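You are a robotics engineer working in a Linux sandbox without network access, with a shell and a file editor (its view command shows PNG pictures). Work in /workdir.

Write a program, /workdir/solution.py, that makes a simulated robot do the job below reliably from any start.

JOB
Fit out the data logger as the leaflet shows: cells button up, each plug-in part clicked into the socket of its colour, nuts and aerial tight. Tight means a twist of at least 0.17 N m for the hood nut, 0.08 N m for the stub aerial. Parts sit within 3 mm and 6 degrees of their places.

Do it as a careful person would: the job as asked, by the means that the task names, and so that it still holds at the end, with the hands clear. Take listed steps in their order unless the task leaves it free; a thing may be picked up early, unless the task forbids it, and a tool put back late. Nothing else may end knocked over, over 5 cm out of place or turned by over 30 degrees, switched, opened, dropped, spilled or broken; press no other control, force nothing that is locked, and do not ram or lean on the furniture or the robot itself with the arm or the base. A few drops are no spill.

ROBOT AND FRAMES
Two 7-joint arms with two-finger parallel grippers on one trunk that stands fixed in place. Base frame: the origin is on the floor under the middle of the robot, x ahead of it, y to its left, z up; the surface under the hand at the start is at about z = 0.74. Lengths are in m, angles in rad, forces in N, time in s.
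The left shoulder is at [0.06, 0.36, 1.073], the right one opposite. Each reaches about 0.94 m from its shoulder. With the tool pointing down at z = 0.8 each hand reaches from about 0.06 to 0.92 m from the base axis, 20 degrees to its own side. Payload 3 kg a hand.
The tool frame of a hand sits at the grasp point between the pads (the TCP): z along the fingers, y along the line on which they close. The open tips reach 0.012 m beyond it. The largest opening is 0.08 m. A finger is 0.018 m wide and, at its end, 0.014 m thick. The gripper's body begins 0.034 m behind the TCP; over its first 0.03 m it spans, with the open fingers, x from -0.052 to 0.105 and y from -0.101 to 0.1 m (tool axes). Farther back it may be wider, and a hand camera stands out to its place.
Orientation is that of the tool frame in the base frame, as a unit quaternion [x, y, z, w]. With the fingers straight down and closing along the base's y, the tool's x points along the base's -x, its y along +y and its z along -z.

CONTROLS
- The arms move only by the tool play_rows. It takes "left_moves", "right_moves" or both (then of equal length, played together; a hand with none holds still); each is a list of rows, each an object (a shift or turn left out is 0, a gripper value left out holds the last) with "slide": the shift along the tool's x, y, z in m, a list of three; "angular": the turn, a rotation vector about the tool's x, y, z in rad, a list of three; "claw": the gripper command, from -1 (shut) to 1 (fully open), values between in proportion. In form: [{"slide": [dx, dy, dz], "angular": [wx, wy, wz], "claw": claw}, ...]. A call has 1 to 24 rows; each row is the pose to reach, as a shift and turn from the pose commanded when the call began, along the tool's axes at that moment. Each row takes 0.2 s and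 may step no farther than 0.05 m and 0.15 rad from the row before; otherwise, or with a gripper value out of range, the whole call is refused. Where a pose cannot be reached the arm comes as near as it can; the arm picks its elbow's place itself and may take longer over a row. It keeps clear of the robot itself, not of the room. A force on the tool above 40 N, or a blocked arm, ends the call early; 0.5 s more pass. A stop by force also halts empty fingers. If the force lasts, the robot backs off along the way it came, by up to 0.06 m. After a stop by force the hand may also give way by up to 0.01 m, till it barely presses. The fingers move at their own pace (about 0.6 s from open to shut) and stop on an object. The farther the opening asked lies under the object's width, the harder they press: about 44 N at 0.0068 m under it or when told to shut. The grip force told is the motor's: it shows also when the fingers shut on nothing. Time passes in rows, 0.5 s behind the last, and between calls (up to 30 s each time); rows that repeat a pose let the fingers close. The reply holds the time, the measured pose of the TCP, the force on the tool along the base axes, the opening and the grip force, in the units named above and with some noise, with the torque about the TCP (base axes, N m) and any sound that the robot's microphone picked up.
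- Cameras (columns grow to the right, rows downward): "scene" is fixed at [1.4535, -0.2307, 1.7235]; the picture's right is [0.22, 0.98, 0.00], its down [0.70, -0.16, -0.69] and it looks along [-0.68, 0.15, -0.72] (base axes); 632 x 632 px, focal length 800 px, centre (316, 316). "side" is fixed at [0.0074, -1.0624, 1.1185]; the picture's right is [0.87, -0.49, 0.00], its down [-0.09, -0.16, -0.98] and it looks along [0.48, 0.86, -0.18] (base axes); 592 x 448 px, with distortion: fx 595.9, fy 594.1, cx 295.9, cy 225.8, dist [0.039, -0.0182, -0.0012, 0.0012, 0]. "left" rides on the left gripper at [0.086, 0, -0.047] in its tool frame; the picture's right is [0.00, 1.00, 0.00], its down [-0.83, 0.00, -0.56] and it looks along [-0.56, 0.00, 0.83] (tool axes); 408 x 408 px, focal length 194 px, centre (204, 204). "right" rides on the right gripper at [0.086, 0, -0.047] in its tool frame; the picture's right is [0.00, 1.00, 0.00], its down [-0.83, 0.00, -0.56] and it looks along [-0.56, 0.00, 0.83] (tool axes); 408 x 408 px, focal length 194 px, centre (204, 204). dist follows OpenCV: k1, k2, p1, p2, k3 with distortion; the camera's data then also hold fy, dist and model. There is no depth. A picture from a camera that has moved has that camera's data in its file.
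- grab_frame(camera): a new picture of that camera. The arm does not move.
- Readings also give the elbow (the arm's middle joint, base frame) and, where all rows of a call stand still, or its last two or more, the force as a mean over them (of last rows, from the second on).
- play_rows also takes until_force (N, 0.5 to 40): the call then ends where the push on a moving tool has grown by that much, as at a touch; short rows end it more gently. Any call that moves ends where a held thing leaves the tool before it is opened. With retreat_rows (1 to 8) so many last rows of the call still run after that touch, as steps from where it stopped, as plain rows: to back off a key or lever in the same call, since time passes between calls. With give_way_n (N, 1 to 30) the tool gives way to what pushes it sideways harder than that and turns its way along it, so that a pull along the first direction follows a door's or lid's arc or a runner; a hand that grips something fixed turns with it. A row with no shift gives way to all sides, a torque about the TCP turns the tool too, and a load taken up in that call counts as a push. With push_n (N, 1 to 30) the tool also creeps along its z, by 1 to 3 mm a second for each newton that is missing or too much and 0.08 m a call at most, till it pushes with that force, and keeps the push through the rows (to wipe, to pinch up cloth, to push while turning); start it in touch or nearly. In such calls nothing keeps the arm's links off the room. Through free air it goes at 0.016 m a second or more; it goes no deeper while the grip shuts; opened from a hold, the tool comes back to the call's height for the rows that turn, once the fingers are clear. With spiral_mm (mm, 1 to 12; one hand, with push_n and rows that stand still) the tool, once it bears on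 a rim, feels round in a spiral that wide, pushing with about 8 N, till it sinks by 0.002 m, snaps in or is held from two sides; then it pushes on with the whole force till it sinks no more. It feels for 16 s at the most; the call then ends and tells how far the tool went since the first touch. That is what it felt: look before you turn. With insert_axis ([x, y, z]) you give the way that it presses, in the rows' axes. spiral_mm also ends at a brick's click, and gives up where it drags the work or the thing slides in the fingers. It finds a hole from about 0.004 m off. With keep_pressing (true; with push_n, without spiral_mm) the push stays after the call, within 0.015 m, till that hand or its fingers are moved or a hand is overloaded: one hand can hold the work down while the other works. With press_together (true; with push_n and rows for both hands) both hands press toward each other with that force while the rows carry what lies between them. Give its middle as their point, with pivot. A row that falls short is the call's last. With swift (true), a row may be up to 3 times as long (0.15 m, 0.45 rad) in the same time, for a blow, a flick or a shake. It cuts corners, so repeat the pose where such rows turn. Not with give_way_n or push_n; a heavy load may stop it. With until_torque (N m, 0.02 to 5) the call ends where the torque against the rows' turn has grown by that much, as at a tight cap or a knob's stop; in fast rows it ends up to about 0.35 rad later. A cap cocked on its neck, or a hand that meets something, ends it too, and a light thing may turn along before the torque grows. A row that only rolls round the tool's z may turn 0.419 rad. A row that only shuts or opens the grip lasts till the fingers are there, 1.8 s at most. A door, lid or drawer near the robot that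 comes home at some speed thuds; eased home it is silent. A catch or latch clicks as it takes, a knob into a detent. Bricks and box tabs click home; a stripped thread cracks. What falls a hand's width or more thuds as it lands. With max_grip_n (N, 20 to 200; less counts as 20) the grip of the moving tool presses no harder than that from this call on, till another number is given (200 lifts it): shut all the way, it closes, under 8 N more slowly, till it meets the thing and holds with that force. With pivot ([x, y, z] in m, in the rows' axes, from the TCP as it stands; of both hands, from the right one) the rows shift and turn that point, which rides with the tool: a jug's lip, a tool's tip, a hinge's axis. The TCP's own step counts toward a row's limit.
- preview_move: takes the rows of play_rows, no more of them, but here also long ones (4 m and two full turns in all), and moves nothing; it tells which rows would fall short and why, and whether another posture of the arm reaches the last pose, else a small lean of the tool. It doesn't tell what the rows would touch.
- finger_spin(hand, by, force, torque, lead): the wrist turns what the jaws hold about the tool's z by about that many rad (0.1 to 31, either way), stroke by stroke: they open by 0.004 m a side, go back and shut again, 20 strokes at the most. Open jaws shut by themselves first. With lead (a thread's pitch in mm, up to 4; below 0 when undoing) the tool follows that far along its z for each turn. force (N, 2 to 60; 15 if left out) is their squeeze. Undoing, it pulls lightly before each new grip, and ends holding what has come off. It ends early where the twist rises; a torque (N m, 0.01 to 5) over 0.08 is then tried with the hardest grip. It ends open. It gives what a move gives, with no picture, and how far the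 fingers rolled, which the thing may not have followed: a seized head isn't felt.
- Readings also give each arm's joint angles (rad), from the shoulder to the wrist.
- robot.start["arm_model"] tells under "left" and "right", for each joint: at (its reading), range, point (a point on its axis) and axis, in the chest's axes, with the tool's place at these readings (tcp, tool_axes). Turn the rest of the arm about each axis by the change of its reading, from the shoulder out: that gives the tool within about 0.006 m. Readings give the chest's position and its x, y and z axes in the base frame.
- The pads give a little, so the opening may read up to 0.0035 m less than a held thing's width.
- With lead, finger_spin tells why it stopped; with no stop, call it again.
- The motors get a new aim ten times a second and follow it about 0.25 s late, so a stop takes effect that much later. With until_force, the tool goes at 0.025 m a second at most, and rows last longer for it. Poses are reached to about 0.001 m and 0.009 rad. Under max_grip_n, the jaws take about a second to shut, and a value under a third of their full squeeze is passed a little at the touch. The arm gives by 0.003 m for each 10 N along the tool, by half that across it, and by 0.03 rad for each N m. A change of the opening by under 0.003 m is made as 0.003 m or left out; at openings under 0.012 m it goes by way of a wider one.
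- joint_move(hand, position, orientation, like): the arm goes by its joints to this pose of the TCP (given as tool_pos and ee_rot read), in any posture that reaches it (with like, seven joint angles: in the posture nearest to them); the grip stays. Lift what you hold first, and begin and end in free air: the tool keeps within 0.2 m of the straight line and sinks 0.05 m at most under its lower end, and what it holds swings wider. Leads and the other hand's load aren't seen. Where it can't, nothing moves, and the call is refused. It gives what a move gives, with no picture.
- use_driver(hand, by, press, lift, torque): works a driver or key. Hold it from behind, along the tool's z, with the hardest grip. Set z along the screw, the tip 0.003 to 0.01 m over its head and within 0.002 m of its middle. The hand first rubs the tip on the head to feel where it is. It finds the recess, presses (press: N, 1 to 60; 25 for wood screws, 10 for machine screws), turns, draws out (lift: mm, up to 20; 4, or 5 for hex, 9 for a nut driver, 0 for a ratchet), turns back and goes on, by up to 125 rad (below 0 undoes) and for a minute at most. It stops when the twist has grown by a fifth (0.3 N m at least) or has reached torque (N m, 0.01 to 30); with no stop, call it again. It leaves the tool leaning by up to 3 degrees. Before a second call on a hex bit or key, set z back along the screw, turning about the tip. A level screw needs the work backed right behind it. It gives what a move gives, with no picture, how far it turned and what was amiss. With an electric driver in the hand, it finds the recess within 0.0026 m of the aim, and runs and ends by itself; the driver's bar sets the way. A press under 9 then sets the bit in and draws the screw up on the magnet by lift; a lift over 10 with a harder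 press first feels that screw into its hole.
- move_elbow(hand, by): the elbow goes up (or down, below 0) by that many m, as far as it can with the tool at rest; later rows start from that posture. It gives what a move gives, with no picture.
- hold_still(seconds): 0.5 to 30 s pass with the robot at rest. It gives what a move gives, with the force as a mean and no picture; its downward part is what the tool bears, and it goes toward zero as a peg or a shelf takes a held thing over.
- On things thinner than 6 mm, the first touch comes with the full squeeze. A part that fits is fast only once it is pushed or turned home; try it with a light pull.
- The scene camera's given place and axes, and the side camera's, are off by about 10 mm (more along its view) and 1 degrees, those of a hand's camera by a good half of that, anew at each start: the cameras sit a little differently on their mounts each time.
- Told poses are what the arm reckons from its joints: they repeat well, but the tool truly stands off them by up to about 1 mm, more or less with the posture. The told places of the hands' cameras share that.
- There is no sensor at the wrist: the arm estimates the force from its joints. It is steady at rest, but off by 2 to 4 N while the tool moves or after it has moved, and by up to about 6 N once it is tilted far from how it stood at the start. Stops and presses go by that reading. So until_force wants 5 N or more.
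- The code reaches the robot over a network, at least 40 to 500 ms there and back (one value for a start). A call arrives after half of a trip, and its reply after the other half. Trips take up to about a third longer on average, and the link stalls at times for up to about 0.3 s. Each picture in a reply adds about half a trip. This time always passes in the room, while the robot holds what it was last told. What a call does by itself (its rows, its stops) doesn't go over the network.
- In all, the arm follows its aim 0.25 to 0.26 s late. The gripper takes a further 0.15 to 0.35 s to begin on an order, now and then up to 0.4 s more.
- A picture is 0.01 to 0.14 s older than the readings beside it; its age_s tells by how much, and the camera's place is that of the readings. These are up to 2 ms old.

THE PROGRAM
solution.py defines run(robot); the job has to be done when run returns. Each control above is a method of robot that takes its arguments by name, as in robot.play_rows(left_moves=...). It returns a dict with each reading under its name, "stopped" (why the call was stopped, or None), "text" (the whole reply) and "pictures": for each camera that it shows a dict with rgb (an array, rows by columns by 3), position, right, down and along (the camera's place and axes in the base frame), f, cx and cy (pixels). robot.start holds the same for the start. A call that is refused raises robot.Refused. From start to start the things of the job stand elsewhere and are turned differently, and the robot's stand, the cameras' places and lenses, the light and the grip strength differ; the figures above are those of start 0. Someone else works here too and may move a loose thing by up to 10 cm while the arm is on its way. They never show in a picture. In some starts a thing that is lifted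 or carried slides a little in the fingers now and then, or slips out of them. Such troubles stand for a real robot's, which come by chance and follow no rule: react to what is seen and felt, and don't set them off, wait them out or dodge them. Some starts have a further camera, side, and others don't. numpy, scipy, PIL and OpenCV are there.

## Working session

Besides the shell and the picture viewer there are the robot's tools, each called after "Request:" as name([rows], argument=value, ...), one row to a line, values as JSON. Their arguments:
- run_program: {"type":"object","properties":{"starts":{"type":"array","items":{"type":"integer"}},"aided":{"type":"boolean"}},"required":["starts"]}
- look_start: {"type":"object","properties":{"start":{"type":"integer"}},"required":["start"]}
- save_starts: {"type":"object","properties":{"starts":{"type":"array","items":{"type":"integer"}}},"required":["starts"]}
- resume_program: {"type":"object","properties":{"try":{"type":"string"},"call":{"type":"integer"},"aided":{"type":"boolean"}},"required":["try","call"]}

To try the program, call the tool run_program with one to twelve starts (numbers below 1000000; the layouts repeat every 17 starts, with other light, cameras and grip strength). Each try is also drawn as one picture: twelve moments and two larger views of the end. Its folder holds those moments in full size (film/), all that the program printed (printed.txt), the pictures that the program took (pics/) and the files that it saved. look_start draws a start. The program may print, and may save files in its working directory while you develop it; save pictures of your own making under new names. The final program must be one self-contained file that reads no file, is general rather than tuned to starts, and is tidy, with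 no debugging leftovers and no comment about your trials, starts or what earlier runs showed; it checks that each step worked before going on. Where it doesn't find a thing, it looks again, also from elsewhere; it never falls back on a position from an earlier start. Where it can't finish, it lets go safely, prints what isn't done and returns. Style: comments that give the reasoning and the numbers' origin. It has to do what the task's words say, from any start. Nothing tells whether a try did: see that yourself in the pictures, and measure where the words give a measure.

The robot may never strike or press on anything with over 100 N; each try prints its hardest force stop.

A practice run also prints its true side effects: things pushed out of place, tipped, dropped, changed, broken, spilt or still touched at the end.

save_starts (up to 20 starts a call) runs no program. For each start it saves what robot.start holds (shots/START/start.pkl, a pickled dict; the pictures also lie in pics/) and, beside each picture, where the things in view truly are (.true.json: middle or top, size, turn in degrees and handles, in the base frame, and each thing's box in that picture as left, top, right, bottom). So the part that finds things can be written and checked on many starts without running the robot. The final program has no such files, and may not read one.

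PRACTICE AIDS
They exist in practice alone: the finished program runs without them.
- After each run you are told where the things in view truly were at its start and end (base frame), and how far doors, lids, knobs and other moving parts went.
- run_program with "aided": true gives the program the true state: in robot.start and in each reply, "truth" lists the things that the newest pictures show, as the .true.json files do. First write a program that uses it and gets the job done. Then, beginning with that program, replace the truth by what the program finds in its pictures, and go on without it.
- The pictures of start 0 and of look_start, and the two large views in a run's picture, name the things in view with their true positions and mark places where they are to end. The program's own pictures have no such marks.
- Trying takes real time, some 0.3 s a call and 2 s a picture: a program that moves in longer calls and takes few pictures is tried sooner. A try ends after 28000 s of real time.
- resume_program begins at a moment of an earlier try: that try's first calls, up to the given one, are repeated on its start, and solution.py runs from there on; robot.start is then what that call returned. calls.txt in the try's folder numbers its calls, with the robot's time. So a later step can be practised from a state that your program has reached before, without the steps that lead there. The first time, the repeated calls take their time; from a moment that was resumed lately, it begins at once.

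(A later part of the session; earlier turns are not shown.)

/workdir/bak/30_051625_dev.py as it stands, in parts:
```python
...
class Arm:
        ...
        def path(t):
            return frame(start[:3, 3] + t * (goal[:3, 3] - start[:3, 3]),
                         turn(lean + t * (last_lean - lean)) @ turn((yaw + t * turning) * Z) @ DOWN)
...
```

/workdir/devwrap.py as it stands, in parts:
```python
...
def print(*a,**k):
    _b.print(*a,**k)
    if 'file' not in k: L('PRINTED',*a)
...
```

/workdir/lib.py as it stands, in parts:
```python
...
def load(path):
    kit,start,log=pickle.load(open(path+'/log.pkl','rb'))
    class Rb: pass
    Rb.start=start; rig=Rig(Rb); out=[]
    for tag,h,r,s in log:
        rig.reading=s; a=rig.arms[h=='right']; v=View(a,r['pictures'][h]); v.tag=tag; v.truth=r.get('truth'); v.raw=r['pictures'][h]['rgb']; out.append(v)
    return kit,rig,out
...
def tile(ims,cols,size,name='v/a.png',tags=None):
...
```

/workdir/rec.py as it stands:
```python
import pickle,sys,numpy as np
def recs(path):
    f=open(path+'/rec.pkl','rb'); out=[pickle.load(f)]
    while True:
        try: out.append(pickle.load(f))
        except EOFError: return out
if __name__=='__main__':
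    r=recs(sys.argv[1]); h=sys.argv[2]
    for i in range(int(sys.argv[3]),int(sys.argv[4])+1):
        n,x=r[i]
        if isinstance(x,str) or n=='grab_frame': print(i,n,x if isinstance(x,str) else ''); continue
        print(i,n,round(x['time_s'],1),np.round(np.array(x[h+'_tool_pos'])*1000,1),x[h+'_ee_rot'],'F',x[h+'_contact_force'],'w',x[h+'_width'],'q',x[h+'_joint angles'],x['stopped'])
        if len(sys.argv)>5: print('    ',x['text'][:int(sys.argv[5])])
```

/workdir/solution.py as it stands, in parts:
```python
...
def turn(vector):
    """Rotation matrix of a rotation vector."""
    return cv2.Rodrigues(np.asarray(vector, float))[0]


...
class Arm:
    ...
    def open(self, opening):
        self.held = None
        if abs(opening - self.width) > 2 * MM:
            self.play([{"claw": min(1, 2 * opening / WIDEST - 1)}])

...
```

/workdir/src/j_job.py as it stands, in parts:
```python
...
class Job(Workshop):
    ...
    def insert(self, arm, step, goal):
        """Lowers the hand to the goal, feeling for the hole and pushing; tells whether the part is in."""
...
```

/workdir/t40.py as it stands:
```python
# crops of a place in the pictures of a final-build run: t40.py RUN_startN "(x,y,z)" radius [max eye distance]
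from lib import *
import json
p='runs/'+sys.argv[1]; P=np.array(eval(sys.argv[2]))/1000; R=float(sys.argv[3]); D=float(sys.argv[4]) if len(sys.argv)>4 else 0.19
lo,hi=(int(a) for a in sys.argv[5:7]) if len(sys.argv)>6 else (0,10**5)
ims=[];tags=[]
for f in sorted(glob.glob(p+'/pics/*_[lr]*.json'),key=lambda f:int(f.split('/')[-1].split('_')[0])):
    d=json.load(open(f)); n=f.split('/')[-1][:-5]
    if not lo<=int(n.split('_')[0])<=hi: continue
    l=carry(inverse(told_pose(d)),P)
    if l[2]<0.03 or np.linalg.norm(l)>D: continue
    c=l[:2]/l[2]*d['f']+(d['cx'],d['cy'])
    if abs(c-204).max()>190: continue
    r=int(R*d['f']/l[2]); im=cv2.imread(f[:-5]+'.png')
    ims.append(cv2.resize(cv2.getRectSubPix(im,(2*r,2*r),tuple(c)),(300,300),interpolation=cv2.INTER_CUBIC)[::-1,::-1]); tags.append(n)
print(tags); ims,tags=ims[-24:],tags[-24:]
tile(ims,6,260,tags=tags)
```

View /workdir/v/b.png

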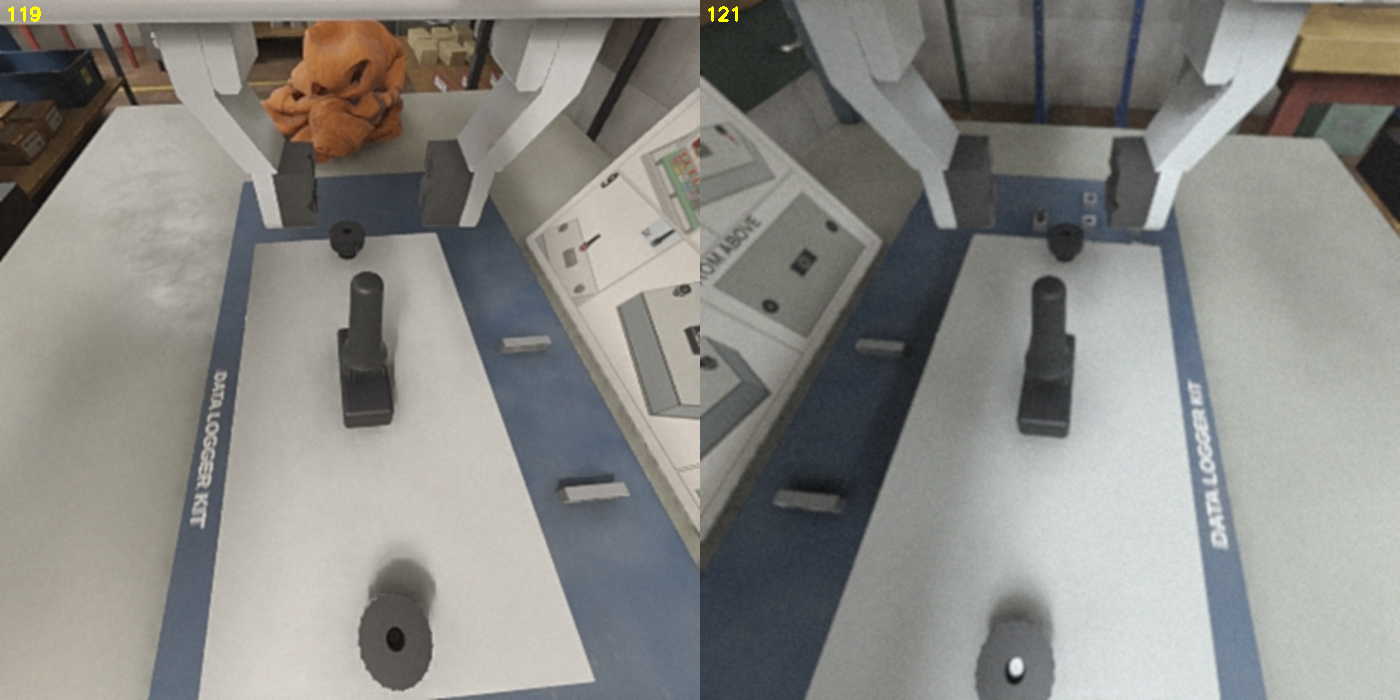

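```bash
cd /workdir && python t40.py 023_start123 "(572,116,788)" 0.045 0.25
```

```text
['007_left', '010_left', '014_left', '017_left', '022_right', '026_right', '030_right', '033_right', '120_left', '129_left', '158_right', '167_right', '193_right', '201_right', '226_right', '235_right', '260_right', '268_right', '280_left', '305_left', '308_left', '311_left', '314_left', '317_left', '321_left', '324_left', '327_left', '330_left', '333_left', '336_left', '342_left', '345_left', '350_left', '356_left', '363_left', '376_left', '384_left', '388_left', '391_left', '394_left', '426_left', '429_left', '462_left', '493_right', '535_left', '538_left', '572_left', '610_left', '613_left', '648_left', '696_left', '745_left', '790_left', '793_left', '827_left', '857_left', '863_left', '898_left', '913_left', '937_right', '992_left', '1003_left']
```

View /workdir/v/a.png

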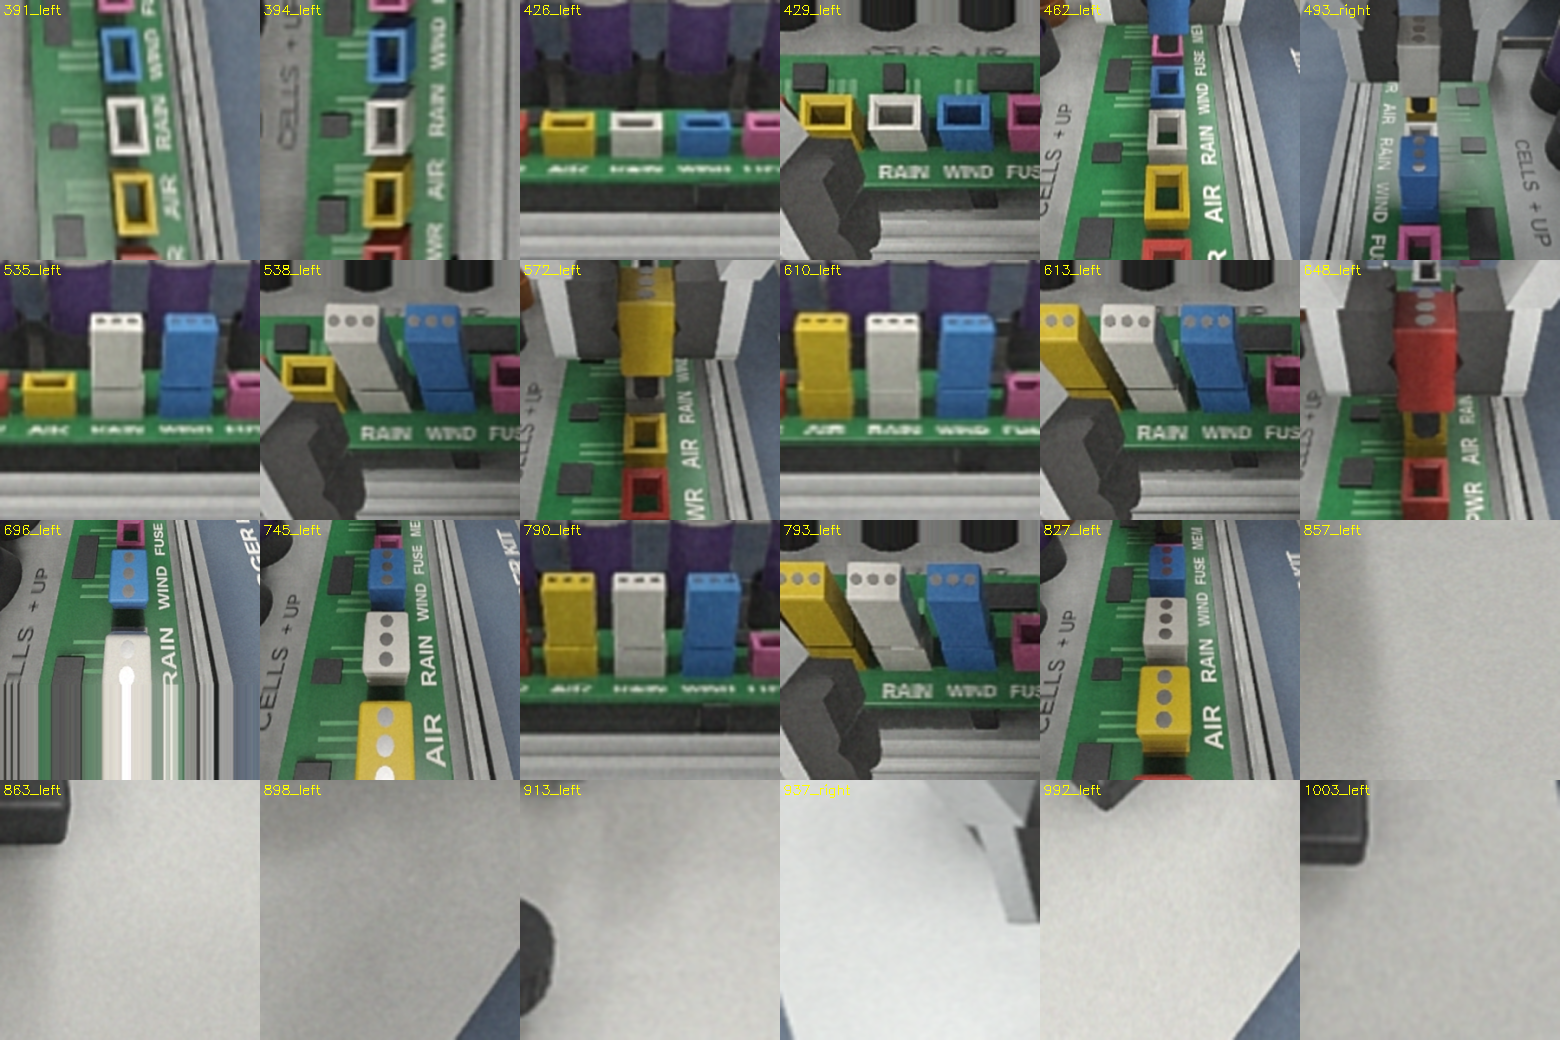

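```bash
cd /workdir && python t40.py 023_start123 "(572,42,792)" 0.045 0.25 640 850; cp v/a.png v/b.png; ls v | head -100
```

```text
['648_left', '696_left', '745_left', '759_right', '772_right', '781_right', '790_left', '793_left', '796_left', '801_right', '827_left']
a.png
b.png
c.png
cal_009_11.pkl
cal_009_14.pkl
cal_009_2.pkl
cal_009_4.pkl
cal_009_7.pkl
cal_009_9.pkl
found11.pkl
found14.pkl
found2.pkl
found4.pkl
found7.pkl
found9.pkl
g_old.py
o.txt
o1
o1.txt
o2
o2.txt
pale.pkl
pale_poses.pkl
scenes0.png
scenes1.png
scenes2.png
true_016_start12.pkl
true_018_start17.pkl
true_019_start37.pkl
true_019_start39.pkl
true_019_start40.pkl
true_019_start45.pkl
```

View /workdir/v/b.png

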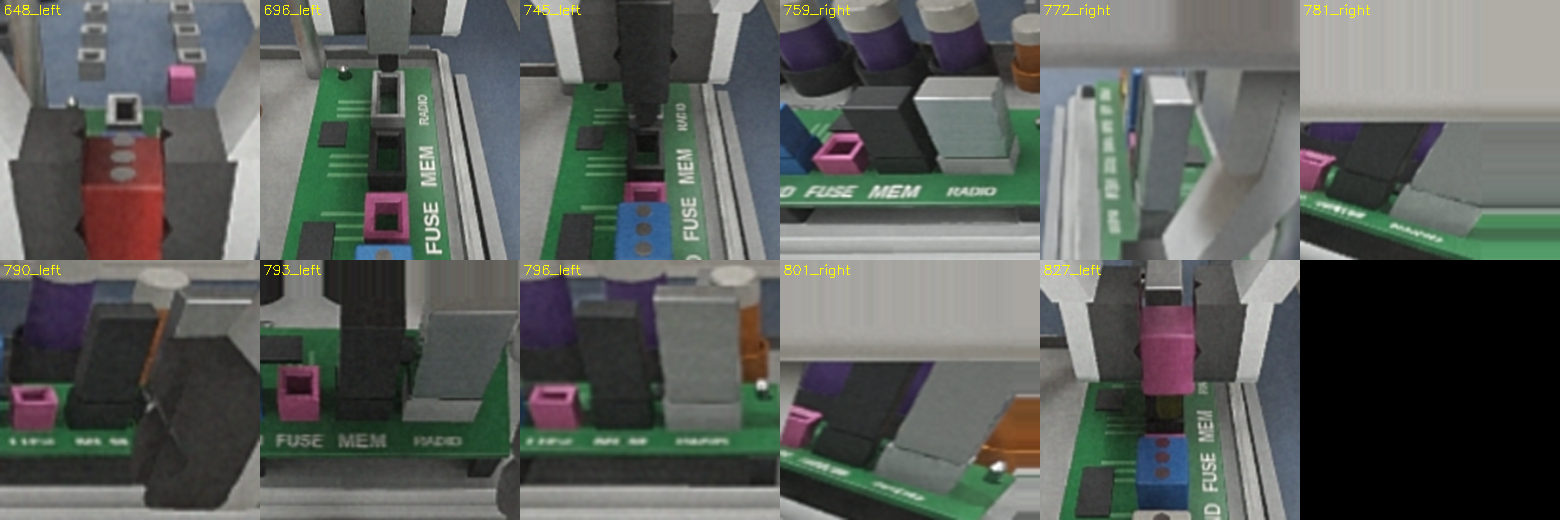

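```bash
cd /workdir && python t40.py 023_start123 "(697,-152,756)" 0.028 0.2 0 700; cp v/a.png v/b1.png; python t40.py 023_start123 "(568,-294,746)" 0.028 0.2 0 745; cp v/a.png v/b2.png; python - <<'EOF'
import cv2,numpy as np
a=cv2.imread('/workdir/v/b1.png'); b=cv2.imread('/workdir/v/b2.png')
cv2.imwrite('/workdir/v/b.png',np.vstack([a[-520:],b[-520:]]))
EOF
ls *.png runs/00[1-3]*/*.png 2>/dev/null | head -30
```

```text
['076_right', '079_right', '083_right', '090_right', '100_right', '135_right', '140_right', '144_right', '148_right', '172_right', '177_right', '180_right', '185_right', '239_right', '242_right', '246_right', '250_right', '476_right', '484_right', '509_right', '660_right', '663_right', '666_right', '670_right']
['083_right', '093_right', '479_right', '587_right', '590_right', '666_right', '709_right', '712_right', '715_right', '719_right']
runs/002_start0/film.png
runs/003_start0/film.png
```

View /workdir/v/b.png

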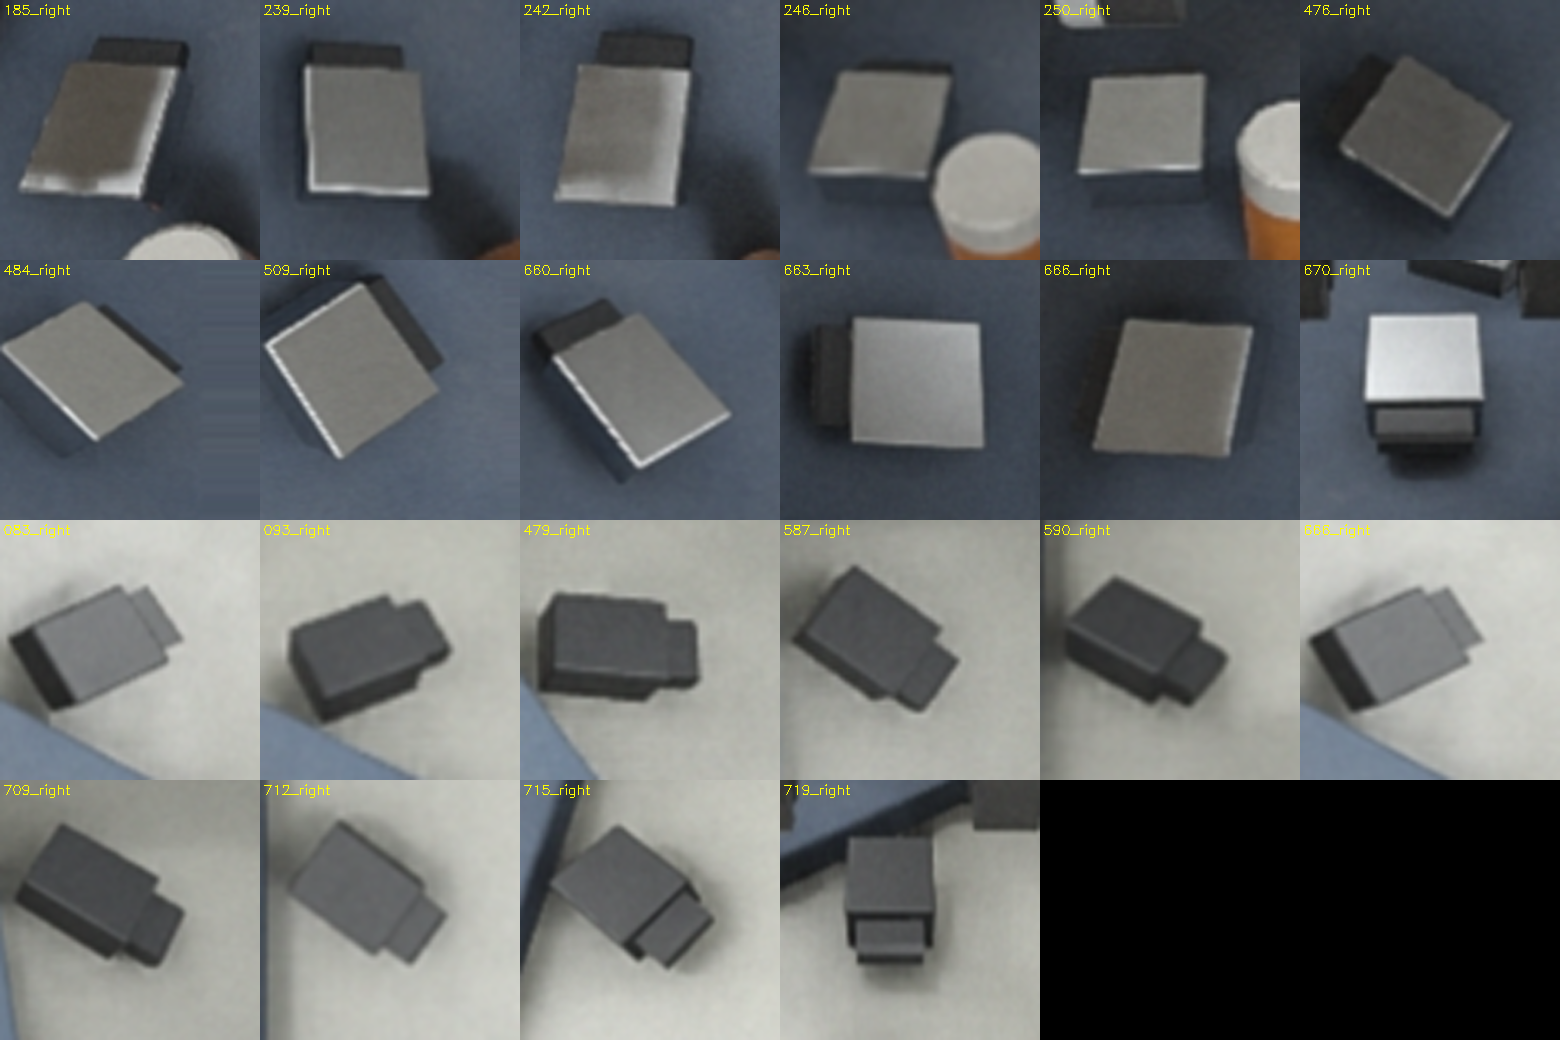

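```bash
cd /workdir
grep -n -i "click\|torque" solution.py
```

```text
9:part is measured in the fingers, felt into its seat, and pushed or turned home. A click, the twist or
850:        self.clicks = 0   # how many have been heard
859:        self.clicks += "snap" in self.reading["text"].partition("heard:")[2]
1628:        self.clicks = host is BOARD
1912:    def __init__(self, arm, seat, clicks):
1913:        self.arm, self.part, self.seat, self.clicks = arm, arm.held, seat, clicks
2161:        part, clicks = arm.held, self.rig.clicks
2170:        self.seating, arm.held = Seating(arm, seat, clicks), None
2196:        clicks = self.rig.clicks
2213:            if self.rig.clicks > clicks or not step.clicks and depth() > step.entry - 2 * MM:
2223:                                    force=45 if tight else 28, torque=twist, lead=1.0)
2224:                if tight and "torque asked" in why:
2228:                tight = "torque asked" in why
2262:        """Makes sure that the part is home: by its click, or else by looking."""
2265:        if not (step.clicks and self.rig.clicks > seating.clicks):
2274:            if (high or step.clicks) and not seating.felt_home:
```

```bash
cd /workdir && sed -n '/^class Seating/,$p' src/j_job.py | head -420
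```

```text
class Seating:
    """A part that stands in its seat but is not known to be home, and how it got there."""

    def __init__(self, arm, seat, clicks):
        self.arm, self.part, self.seat, self.clicks = arm, arm.held, seat, clicks
        self.hand = seat @ inverse(arm.hold)
        self.felt_home = False


class Job(Workshop):
    """Carries out the steps."""

    def __init__(self, robot):
        super().__init__(robot)
        self.seating = None   # of the part that was fitted last, until it is confirmed
        self.doubted = None   # where a last look lately failed to see a part
        self.jolted = False   # whether a falling part may have hit the fitted ones

    @property
    def todo(self):
        return ([self.seating.part.step] if self.seating else []) + self.open_steps

    def run(self):
        self.find_base()
        views = [view for arm in self.arms for view in self.calibrate(arm)]
        self.persist(partial(self.take_stock, views))
        self.persist(self.secure_board)
        while self.todo:
            self.persist(self.advance)

    def take_stock(self, views):
        """A part that doesn't show yet is looked for again when its turn comes."""
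        self.survey(views)
        return True

    def persist(self, action):
        """Repeats an action until it is through, with a fresh look after every trouble."""
        shaken, patience = False, 16
        while patience > 0:
            patience -= 1
            try:
                if shaken:
                    self.let_go()
                    self.seek_gone()
                    self.survey()
                    shaken = False
                if action():
                    return
            except Trouble as trouble:
                print(f"{self.todo[0].name}: {trouble}")
                self.gone += [trouble.gone] if trouble.gone else []
                self.jolted |= isinstance(trouble, Fall)
                patience -= 3 * isinstance(trouble, Lost)   # searches are long, and more of them show no more
                shaken = True
        raise Trouble("too many attempts have failed")

    def let_go(self):
        for arm in self.arms:
            if arm.held:
                self.park(arm)

    def clear_hands(self):
        """Puts down what is held and takes the hands out of the way, as far as that can be done."""
        for action in (self.let_go, *(partial(self.rest, arm) for arm in self.arms)):
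            try:
                action()
            except Trouble as trouble:
                print(f"While clearing the hands: {trouble}")

    def seat_of(self, step):
        host = next((part for part in self.fitted if part.kind is step.host), self.base)
        return host, host.pose @ step.seat

    def candidates(self, kind):
        parts = [part for part in self.loose if part.kind is kind]
        if not parts:
            raise Lost(f"no {kind.name} is to be seen")
        return parts

    def secure_board(self):
        """Brings the board nearer if, once the cells stand in the way, no hand could take it well."""
        board = self.candidates(BOARD)[0]
        *before, step = STEPS[:[step.kind for step in STEPS].index(BOARD) + 1]
        used = [part for part in self.loose if part.kind in (CELL, CANISTER, BOARD)]
        room = Room(self.kit, self.things(used) + [Part(s.kind, self.kit @ s.seat) for s in before])
        plan = best_plan(self.arms, board, {"fit": 0}, room, self.kit @ step.seat)
        if plan.arm and (plan.grasp.cost < 3.5 or board.moves):
            return True
        self.fetch(board)
        return False

    def advance(self):
        """Works on the next step; tells whether its part is fitted now."""
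        step = self.todo[0]
        if self.seating:
            self.drive_home(step)
        else:
            # What has fallen onto the logger is cleared away first.
            strays = [part for part in self.loose
                      if BASE.solids[0].gap(carry(inverse(self.kit), part.place) * (1, 1, 0)) < 10 * MM]
            if self.jolted and not any(part.kind is HOOD for part in strays):
                self.recheck()
            parts = strays[:1] or self.candidates(step.kind)
            part = parts[0] if len(parts) == 1 else min(parts, key=lambda part: self.plan(part, step).cost)
            arm = self.fetch(part, step if part.kind is step.kind and not self.jolted else None)
            if not arm:
                return False
            self.fit(arm, step)
        self.confirm(step)
        return True

    # ------------------------------------------------------------ taking parts

    def plan(self, part, step, without=()):
        """The cheapest plan to fit a part in a step, or, failing that, to move it to a better place."""
        # Moving a part is a detour, and all the more so if it has not helped before.
        detour = 4 + 4 * part.moves if step else 0
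        roles = {**({"fit": 0, "give": 0} if step else {}), "move": detour, "free": detour + 4}
        return best_plan(self.arms, part, roles, self.room([part, *without]), step and self.seat_of(step)[1])

    def in_the_way(self, part, step, cost):
        """The neighbour whose removal makes the part cheaper to get than that cost, if any."""
        def gap(other):
            return other.shape.gap(carry(inverse(other.pose), part.place)).item()

        near = sorted((other for other in self.loose
                       if other is not part and other.moves < 2 and gap(other) < 0.12), key=gap)[:6]
        efforts = [self.plan(other, None).cost + 4 + 4 * other.moves + 6 * other.kind.is_large
                   for other in near]
        totals = [effort + self.plan(part, step, [other]).cost if effort < cost else np.inf
                  for effort, other in zip(efforts, near)]
        if min(totals, default=np.inf) < cost:
            return near[np.argmin(totals)]
        # Where no single one helps, they go one by one.
        return next((other for effort, other in zip(efforts, near) if effort < cost == np.inf), None)

    def fetch(self, part, step=None):
        """Gives the arm that holds the part ready to fit; None where a part was only moved."""
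        views, plan = self.size_up(part, step)
        neighbour = self.in_the_way(part, step, plan.cost) if plan.cost > 7 else None
        if neighbour:
            views, plan = self.size_up(neighbour, None)
        if not plan.arm:
            raise Trouble(f"no hand can get at the {part.name}")
        self.failures.append(plan.grasp.pose)
        self.pick(plan.arm, plan.grasp, views)
        self.failures.pop()
        if plan.role in ("move", "free"):
            self.park(plan.arm)
            return None
        return self.hand_over(plan.arm, step) if plan.role == "give" else plan.arm

    def size_up(self, part, step):
        views = self.inspect(part)
        if not views:
            raise Trouble(f"the {part.name} is not where it was", part)
        return views, self.plan(part, step)

    def pick(self, arm, grasp, views):
        part = grasp.part
        on_part, before = inverse(part.pose) @ grasp.pose, part.pose
        self.travel(arm, shift(z=40 * MM) @ grasp.pose, grasp.opening)
        # A last look shows whether someone has moved the part, and this posture's own small error.
        last = self.look(arm)
        search = self.search([last], [part])
        if search.track(part, (2, 2, 0.4), (0.1, 0.1, 3)) > 0.05 and distance(part.pose, before) < 4 * MM:
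            fit_edges(part, [*views, last], leeway((2, 2, 0.3), (0.1, 0.1, 3)), search.known, (1.5,))
        else:
            part.pose = before
            # A part that was found in the same place again is merely hard to see from here.
            if self.doubted is None or distance(self.doubted, before) > 3 * MM:
                self.doubted = before
                self.loose.remove(part)
                raise Trouble(f"the {part.name} seems to have moved", part)
        goal = part.pose @ on_part
        goal[2, 3] = grasp.pose[2, 3]
        # The arm's own error is the same along one line, so the second move takes it out.
        arm.move(shift(z=22 * MM) @ goal, speed=0.06)
        arm.feel_to(goal)
        self.close_on(arm, grasp)
        self.loose.remove(part)
        arm.take(part, grasp.hold)
        if arm.move(shift(z=25 * MM) @ arm.pose, until_force=FIRM):
            arm.open(grasp.opening)
            raise Trouble(f"the {part.name} doesn't come free", part)

    def close_on(self, arm, grasp):
        arm.shut()
        width = arm.width
        if not -grasp.slack < width - grasp.width < 3 * MM:
            arm.open(grasp.opening)
            if width < 2 * MM and grasp.part:
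                self.dismiss(grasp.part)
                raise Trouble("the fingers closed on nothing", grasp.part)
            raise Trouble(f"the fingers closed to {width / MM:.0f} mm, not {grasp.width / MM:.0f} mm")

    def check_hold(self, arm, views, also=()):
        """Measures how the part sits in the fingers, where it may have slid or swivelled."""
        part, tool, hold = arm.held, arm.pose, arm.hold
        search, best = self.search(views, also=also), presence(part.kind)
        # A swivel that matches hardly better than a mere shift is an error of the picture.
        for swivel, margin in ((0.3, 0), (3 if part.kind.is_large else 8, 0.06)):
            part.pose = tool @ hold
            quality = search.track(part, (1.5, 0.2, 3), (0.3, swivel, 0.3), tool[:3, :3])
            if quality > best + margin:
                best, arm.hold = quality, inverse(tool) @ part.pose
        part.pose = tool @ arm.hold

    def hand_over(self, giver, step):
        """Passes a part held by its foot to the other hand, which takes it by its head."""
        part, taker = giver.held, self.rig.other(giver)
        plan = handover(giver, part.kind, giver.hold, giver.width, self.seat_of(step)[1], self.room())
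        if plan is None:
            raise Trouble(f"the {part.name} can't be handed over as it is held")
        grasp = plan.grasp
        self.travel(giver, plan.offer)
        ready = grasp.pose @ shift(z=-45 * MM)
        self.carry_over(taker, shift(y=taker.side * 0.09) @ ready, grasp.opening)
        taker.move(ready)
        try:
            views = [self.look(giver), self.look(taker)]
            self.check_hold(giver, views, [view.hand for view in views])
            goal = giver.pose @ giver.hold @ inverse(grasp.hold)
            if hands_gap(giver.width, inverse(giver.pose) @ goal, grasp.opening) < 1 * MM:
                raise Trouble(f"the {part.name} has slid too far to be handed over")
            taker.move(goal @ shift(z=-22 * MM), speed=0.06)
            taker.feel_to(goal)
            self.close_on(taker, grasp)
            giver.held = None
            taker.take(part, grasp.hold)
            giver.open(giver.width + 18 * MM)
        finally:
            taker.move(taker.pose @ shift(z=-50 * MM), speed=0.1)
            giver.move(shift(y=giver.side * 0.1) @ giver.pose)
        return taker

    def park(self, arm):
        """Puts the held part down on a free place."""
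        part = arm.held
        self.travel(arm, shift(z=30 * MM) @ parking(arm, self.room()))
        self.check_hold(arm, [self.look(arm)])
        goal = parking(arm, self.room())
        self.travel(arm, shift(z=12 * MM) @ goal)
        arm.move(shift(z=-3 * MM) @ goal, speed=0.008, until_force=TOUCH)
        part.pose, part.moves = arm.pose @ arm.hold, part.moves + 1
        self.loose.append(part)
        arm.release()

    # ------------------------------------------------------------ fitting parts

    def fit(self, arm, step):
        """Brings the held part into its seat, pushes or turns it home and lets go."""
        part, clicks = arm.held, self.rig.clicks
        for _ in range(3):
            seat = self.aim(arm, step)
            if self.insert(arm, step, seat @ inverse(arm.hold)):
                break
            arm.withdraw()
        else:
            raise Trouble(f"the {part.name} finds no way in")
        part.pose, part.step = seat, step
        self.seating, arm.held = Seating(arm, seat, clicks), None
        self.fitted.append(part)
        if part.kind in TWISTS:
            self.tighten(arm, TWISTS[part.kind])
        else:
            arm.release()

    def aim(self, arm, step):
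        """Holds the part above its seat and looks at both; gives the seat as seen from there."""
        part, (host, seat) = arm.held, self.seat_of(step)
        _, seat = placing(arm, part.kind, arm.hold, arm.width, seat, self.room())
        if seat is None:
            raise Trouble(f"the hand has no room to fit the {part.name}")
        self.travel(arm, shift(z=step.entry + 16 * MM) @ seat @ inverse(arm.hold))
        view = self.look(arm)
        self.check_hold(arm, [view])
        # Seen from this very posture, the host is off by the same millimetre as the hand.
        seen = Thing(host.shape, host.pose)
        fit_edges(seen, [view], leeway((1, 1, 0.3), (0.05, 0.05, 0.4)), [part, *self.things([host])])
        return seen.pose @ inverse(host.pose) @ seat

    def insert(self, arm, step, goal):
        """Lowers the hand to the goal, feeling for the hole and pushing; tells whether the part is in."""
        def depth():
            return step.entry - (arm.pose[2, 3] - goal[2, 3])

        clicks = self.rig.clicks
        arm.feel_to(shift(z=step.entry + 6 * MM) @ goal)
        arm.move(shift(z=-1 * MM) @ goal, speed=0.012, until_force=TOUCH)
        # On a rim the pads give by a millimetre at the first touch, and by two under a firm push.
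        for on_rim, trust in ((1.3 * MM, 0.5), (2.5 * MM, 1), (2.5 * MM, 0)):
            if depth() < on_rim:
                arm.feel_round()
            if step.kind in TWISTS:
                if depth() > 2.5 * MM:
                    break
                continue
            if step.kind is not HOOD:
                # Feeling round drags the hand aside, so the hole lies between there and the aim.
                aside = (arm.pose - goal)[:2, 3] * (1 - trust)
                arm.push(shift(*aside) @ goal, 15 if step.kind is BOARD else FIRM)
            elif depth() < step.entry - 2 * MM:
                arm.jiggle()
            if self.rig.clicks > clicks or not step.clicks and depth() > step.entry - 2 * MM:
                return True
        return depth() > 2.5 * MM

    def tighten(self, arm, twist):
        """Turns a nut or the aerial until the twist rises, then tries it again in a harder grip."""
        tight = False
        try:
            for _ in range(7):   # a call turns by some 16 rad, and a nut needs 38
                why = self.rig.call("finger_spin", hand=arm.name, by=1 if tight else 31,
                                    force=45 if tight else 28, torque=twist, lead=1.0)
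                if tight and "torque asked" in why:
                    return
                if "no room" in why:
                    break
                tight = "torque asked" in why
                arm.unwind()
            raise Trouble("it doesn't get tight")
        finally:
            arm.release()

    def drive_home(self, step):
        """Works a part the rest of the way in where it stands; pulling it out could lift its host."""
        seating = self.seating
        arm, part = seating.arm, seating.part
        if part.kind in TWISTS:
            self.rest(arm)   # by that way the arm comes back in a fresh posture
            self.travel(arm, shift(z=30 * MM) @ seating.hand, 2 * part.shape.corners[:, 0].max() + 10 * MM)
            arm.feel_to(seating.hand)
            self.tighten(arm, TWISTS[part.kind])
            seating.felt_home = True
        else:
            top = carry(seating.seat, part.shape.corners[:, 2].max() * Z)
            goal = hand_pose(top + FINGER_REACH * Z, lean_and_yaw(seating.hand)[1])
            self.travel(arm, shift(z=step.entry + 10 * MM) @ goal, 0)
            arm.move(goal, until_force=TOUCH)
            arm.push(goal, FIRM + 2)
            seating.felt_home = arm.pose[2, 3] < goal[2, 3] + 2.2 * MM
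            arm.withdraw()

    def errors(self, part, seat, views):
        """Whether a part is off its seat, and whether it stands too high."""
        part.pose = seat
        quality = self.search(views, [part]).track(part, (1, 1, 5), 1 if part.kind.is_large else (2, 2, 1))
        *aside, above = part.place - seat[:3, 3]
        tilted = angle_between(part.pose[:3, 2], seat[:3, 2]) > 5 * DEG
        return quality < presence(part.kind) or np.hypot(*aside) > 3 * MM or tilted, above > 2.5 * MM

    def confirm(self, step):
        """Makes sure that the part is home: by its click, or else by looking."""
        seating = self.seating
        part, seat, large = seating.part, seating.seat, step.kind.is_large
        if not (step.clicks and self.rig.clicks > seating.clicks):
            views = [self.look(seating.arm)]
            # One view will do for a small part that looks right.
            off, high = self.errors(part, seat, views)
            if large or off or high:
                off, high = self.errors(part, seat, views + self.look_round(part))
            if off or high and large:
                self.seating = None
                raise Trouble(f"the {part.name} is not in its place", self.fitted.pop())
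            if (high or step.clicks) and not seating.felt_home:
                raise Trouble(f"the {part.name} is not home yet")
        part.pose = frame((*part.place[:2], seat[2, 3]), swing(part.pose[:3, 2], Z) @ part.pose[:3, :3])
        self.seating = None

    def recheck(self):
        """Makes sure that the parts which merely stand in their seats still do."""
        covered = any(part.kind is HOOD for part in self.fitted)
        for part in [part for part in self.fitted if part.kind in (CELL, CANISTER) and not covered]:
            seat = part.pose
            off, _ = self.errors(part, seat, self.look_round(part))
            part.pose = seat
            if off:
                self.fitted.remove(part)
                raise Trouble(f"the {part.name} has been knocked out of its seat", part)
        self.jolted = False


def run(robot):
    job = Job(robot)
    try:
        job.run()
    except Trouble as trouble:
        print(f"Giving up, as {trouble}. Not done: {', '.join(step.name for step in job.todo)}.")
    finally:
        if job.base:
            job.clear_hands()
```

```bash
cd /workdir && grep -n "TWISTS =" -B3 -A2 solution.py; python t40.py 022_start112 "(572,60,788)" 0.04 0.25 700 1300; head -c 1500 runs/022_start112/printed.txt; python - <<'EOF'
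import json,glob
f=sorted(glob.glob('/workdir/shots/10/pics/*scene*.true.json'))[0]
for t in json.load(open(f)):
    if 'board' in t['name']: print(t)
EOF
```

```text
1901-# ---------------------------------------------------------------- the job
1902-
1903-# The twist to reach in N m: half as much again as asked for, since the wrist only estimates it.
1904:TWISTS = {NUT: 0.25, AERIAL: 0.12}
1905-# Push fits take up to about 25 N, and the force reads up to 6 N off; over 40 N the robot backs away.
1906-FIRM = 32
['703_left', '743_left', '746_left', '749_left', '754_right', '764_right', '766_left', '779_left', '830_right', '861_right', '871_left', '874_left', '877_left', '882_right', '892_right', '894_left', '907_left', '920_right', '925_right', '959_right', '971_right', '976_left', '982_left', '985_left', '988_left', '991_left', '1003_left', '1035_left', '1039_right', '1083_left', '1114_right', '1118_left', '1128_left', '1134_left', '1137_left', '1142_left', '1145_left', '1150_left', '1167_left', '1170_left', '1173_left', '1177_left', '1186_left', '1198_left', '1202_left', '1205_left', '1211_left', '1242_left', '1248_left', '1258_left', '1282_right', '1291_left', '1294_left', '1297_left']
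cell 1: the cell has left the fingers
cell 2: the cell has left the fingers
fuse: the fuse is not in its place
fuse: the fuse is not home yetTraceback (most recent call last):
  File "<stdin>", line 4, in <module>
TypeError: string indices must be integers, not 'str'
```

View /workdir/v/a.png

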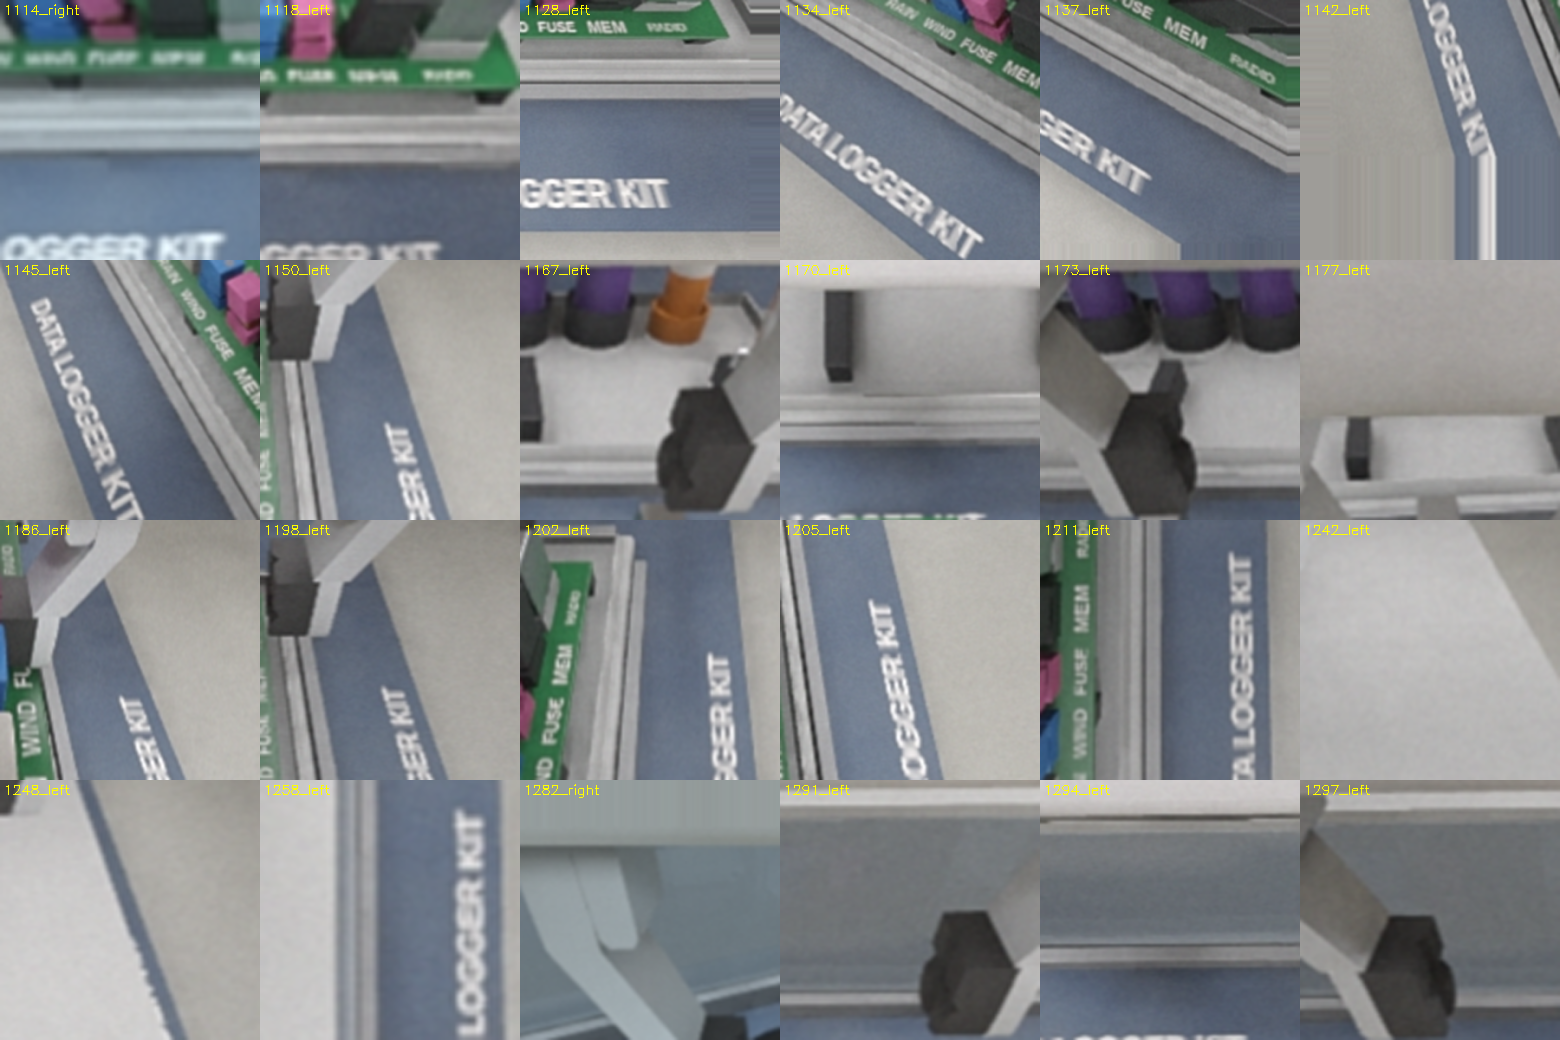

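```bash
cd /workdir && python - <<'EOF'
import cv2,glob,numpy as np,sys
sys.path.insert(0,'.')
from lib import tile
fs=sorted(glob.glob('/workdir/runs/022_start112/pics/*_[lr]*.png'),key=lambda s:int(s.split('/')[-1].split('_')[0]))
fs=[f for f in fs if 1110<=int(f.split('/')[-1].split('_')[0])<=1245]
print([f.split('/')[-1][:-4] for f in fs])
tile([cv2.imread(f)[::-1,::-1] for f in fs[:24]],6,330,tags=[f.split('/')[-1][:-4] for f in fs[:24]])
EOF
```

```text
['1111_right', '1114_right', '1118_left', '1121_left', '1124_left', '1128_left', '1131_left', '1134_left', '1137_left', '1142_left', '1145_left', '1150_left', '1159_left', '1167_left', '1170_left', '1173_left', '1177_left', '1186_left', '1198_left', '1202_left', '1205_left', '1211_left', '1223_left', '1226_left', '1229_left', '1233_left', '1242_left']
```

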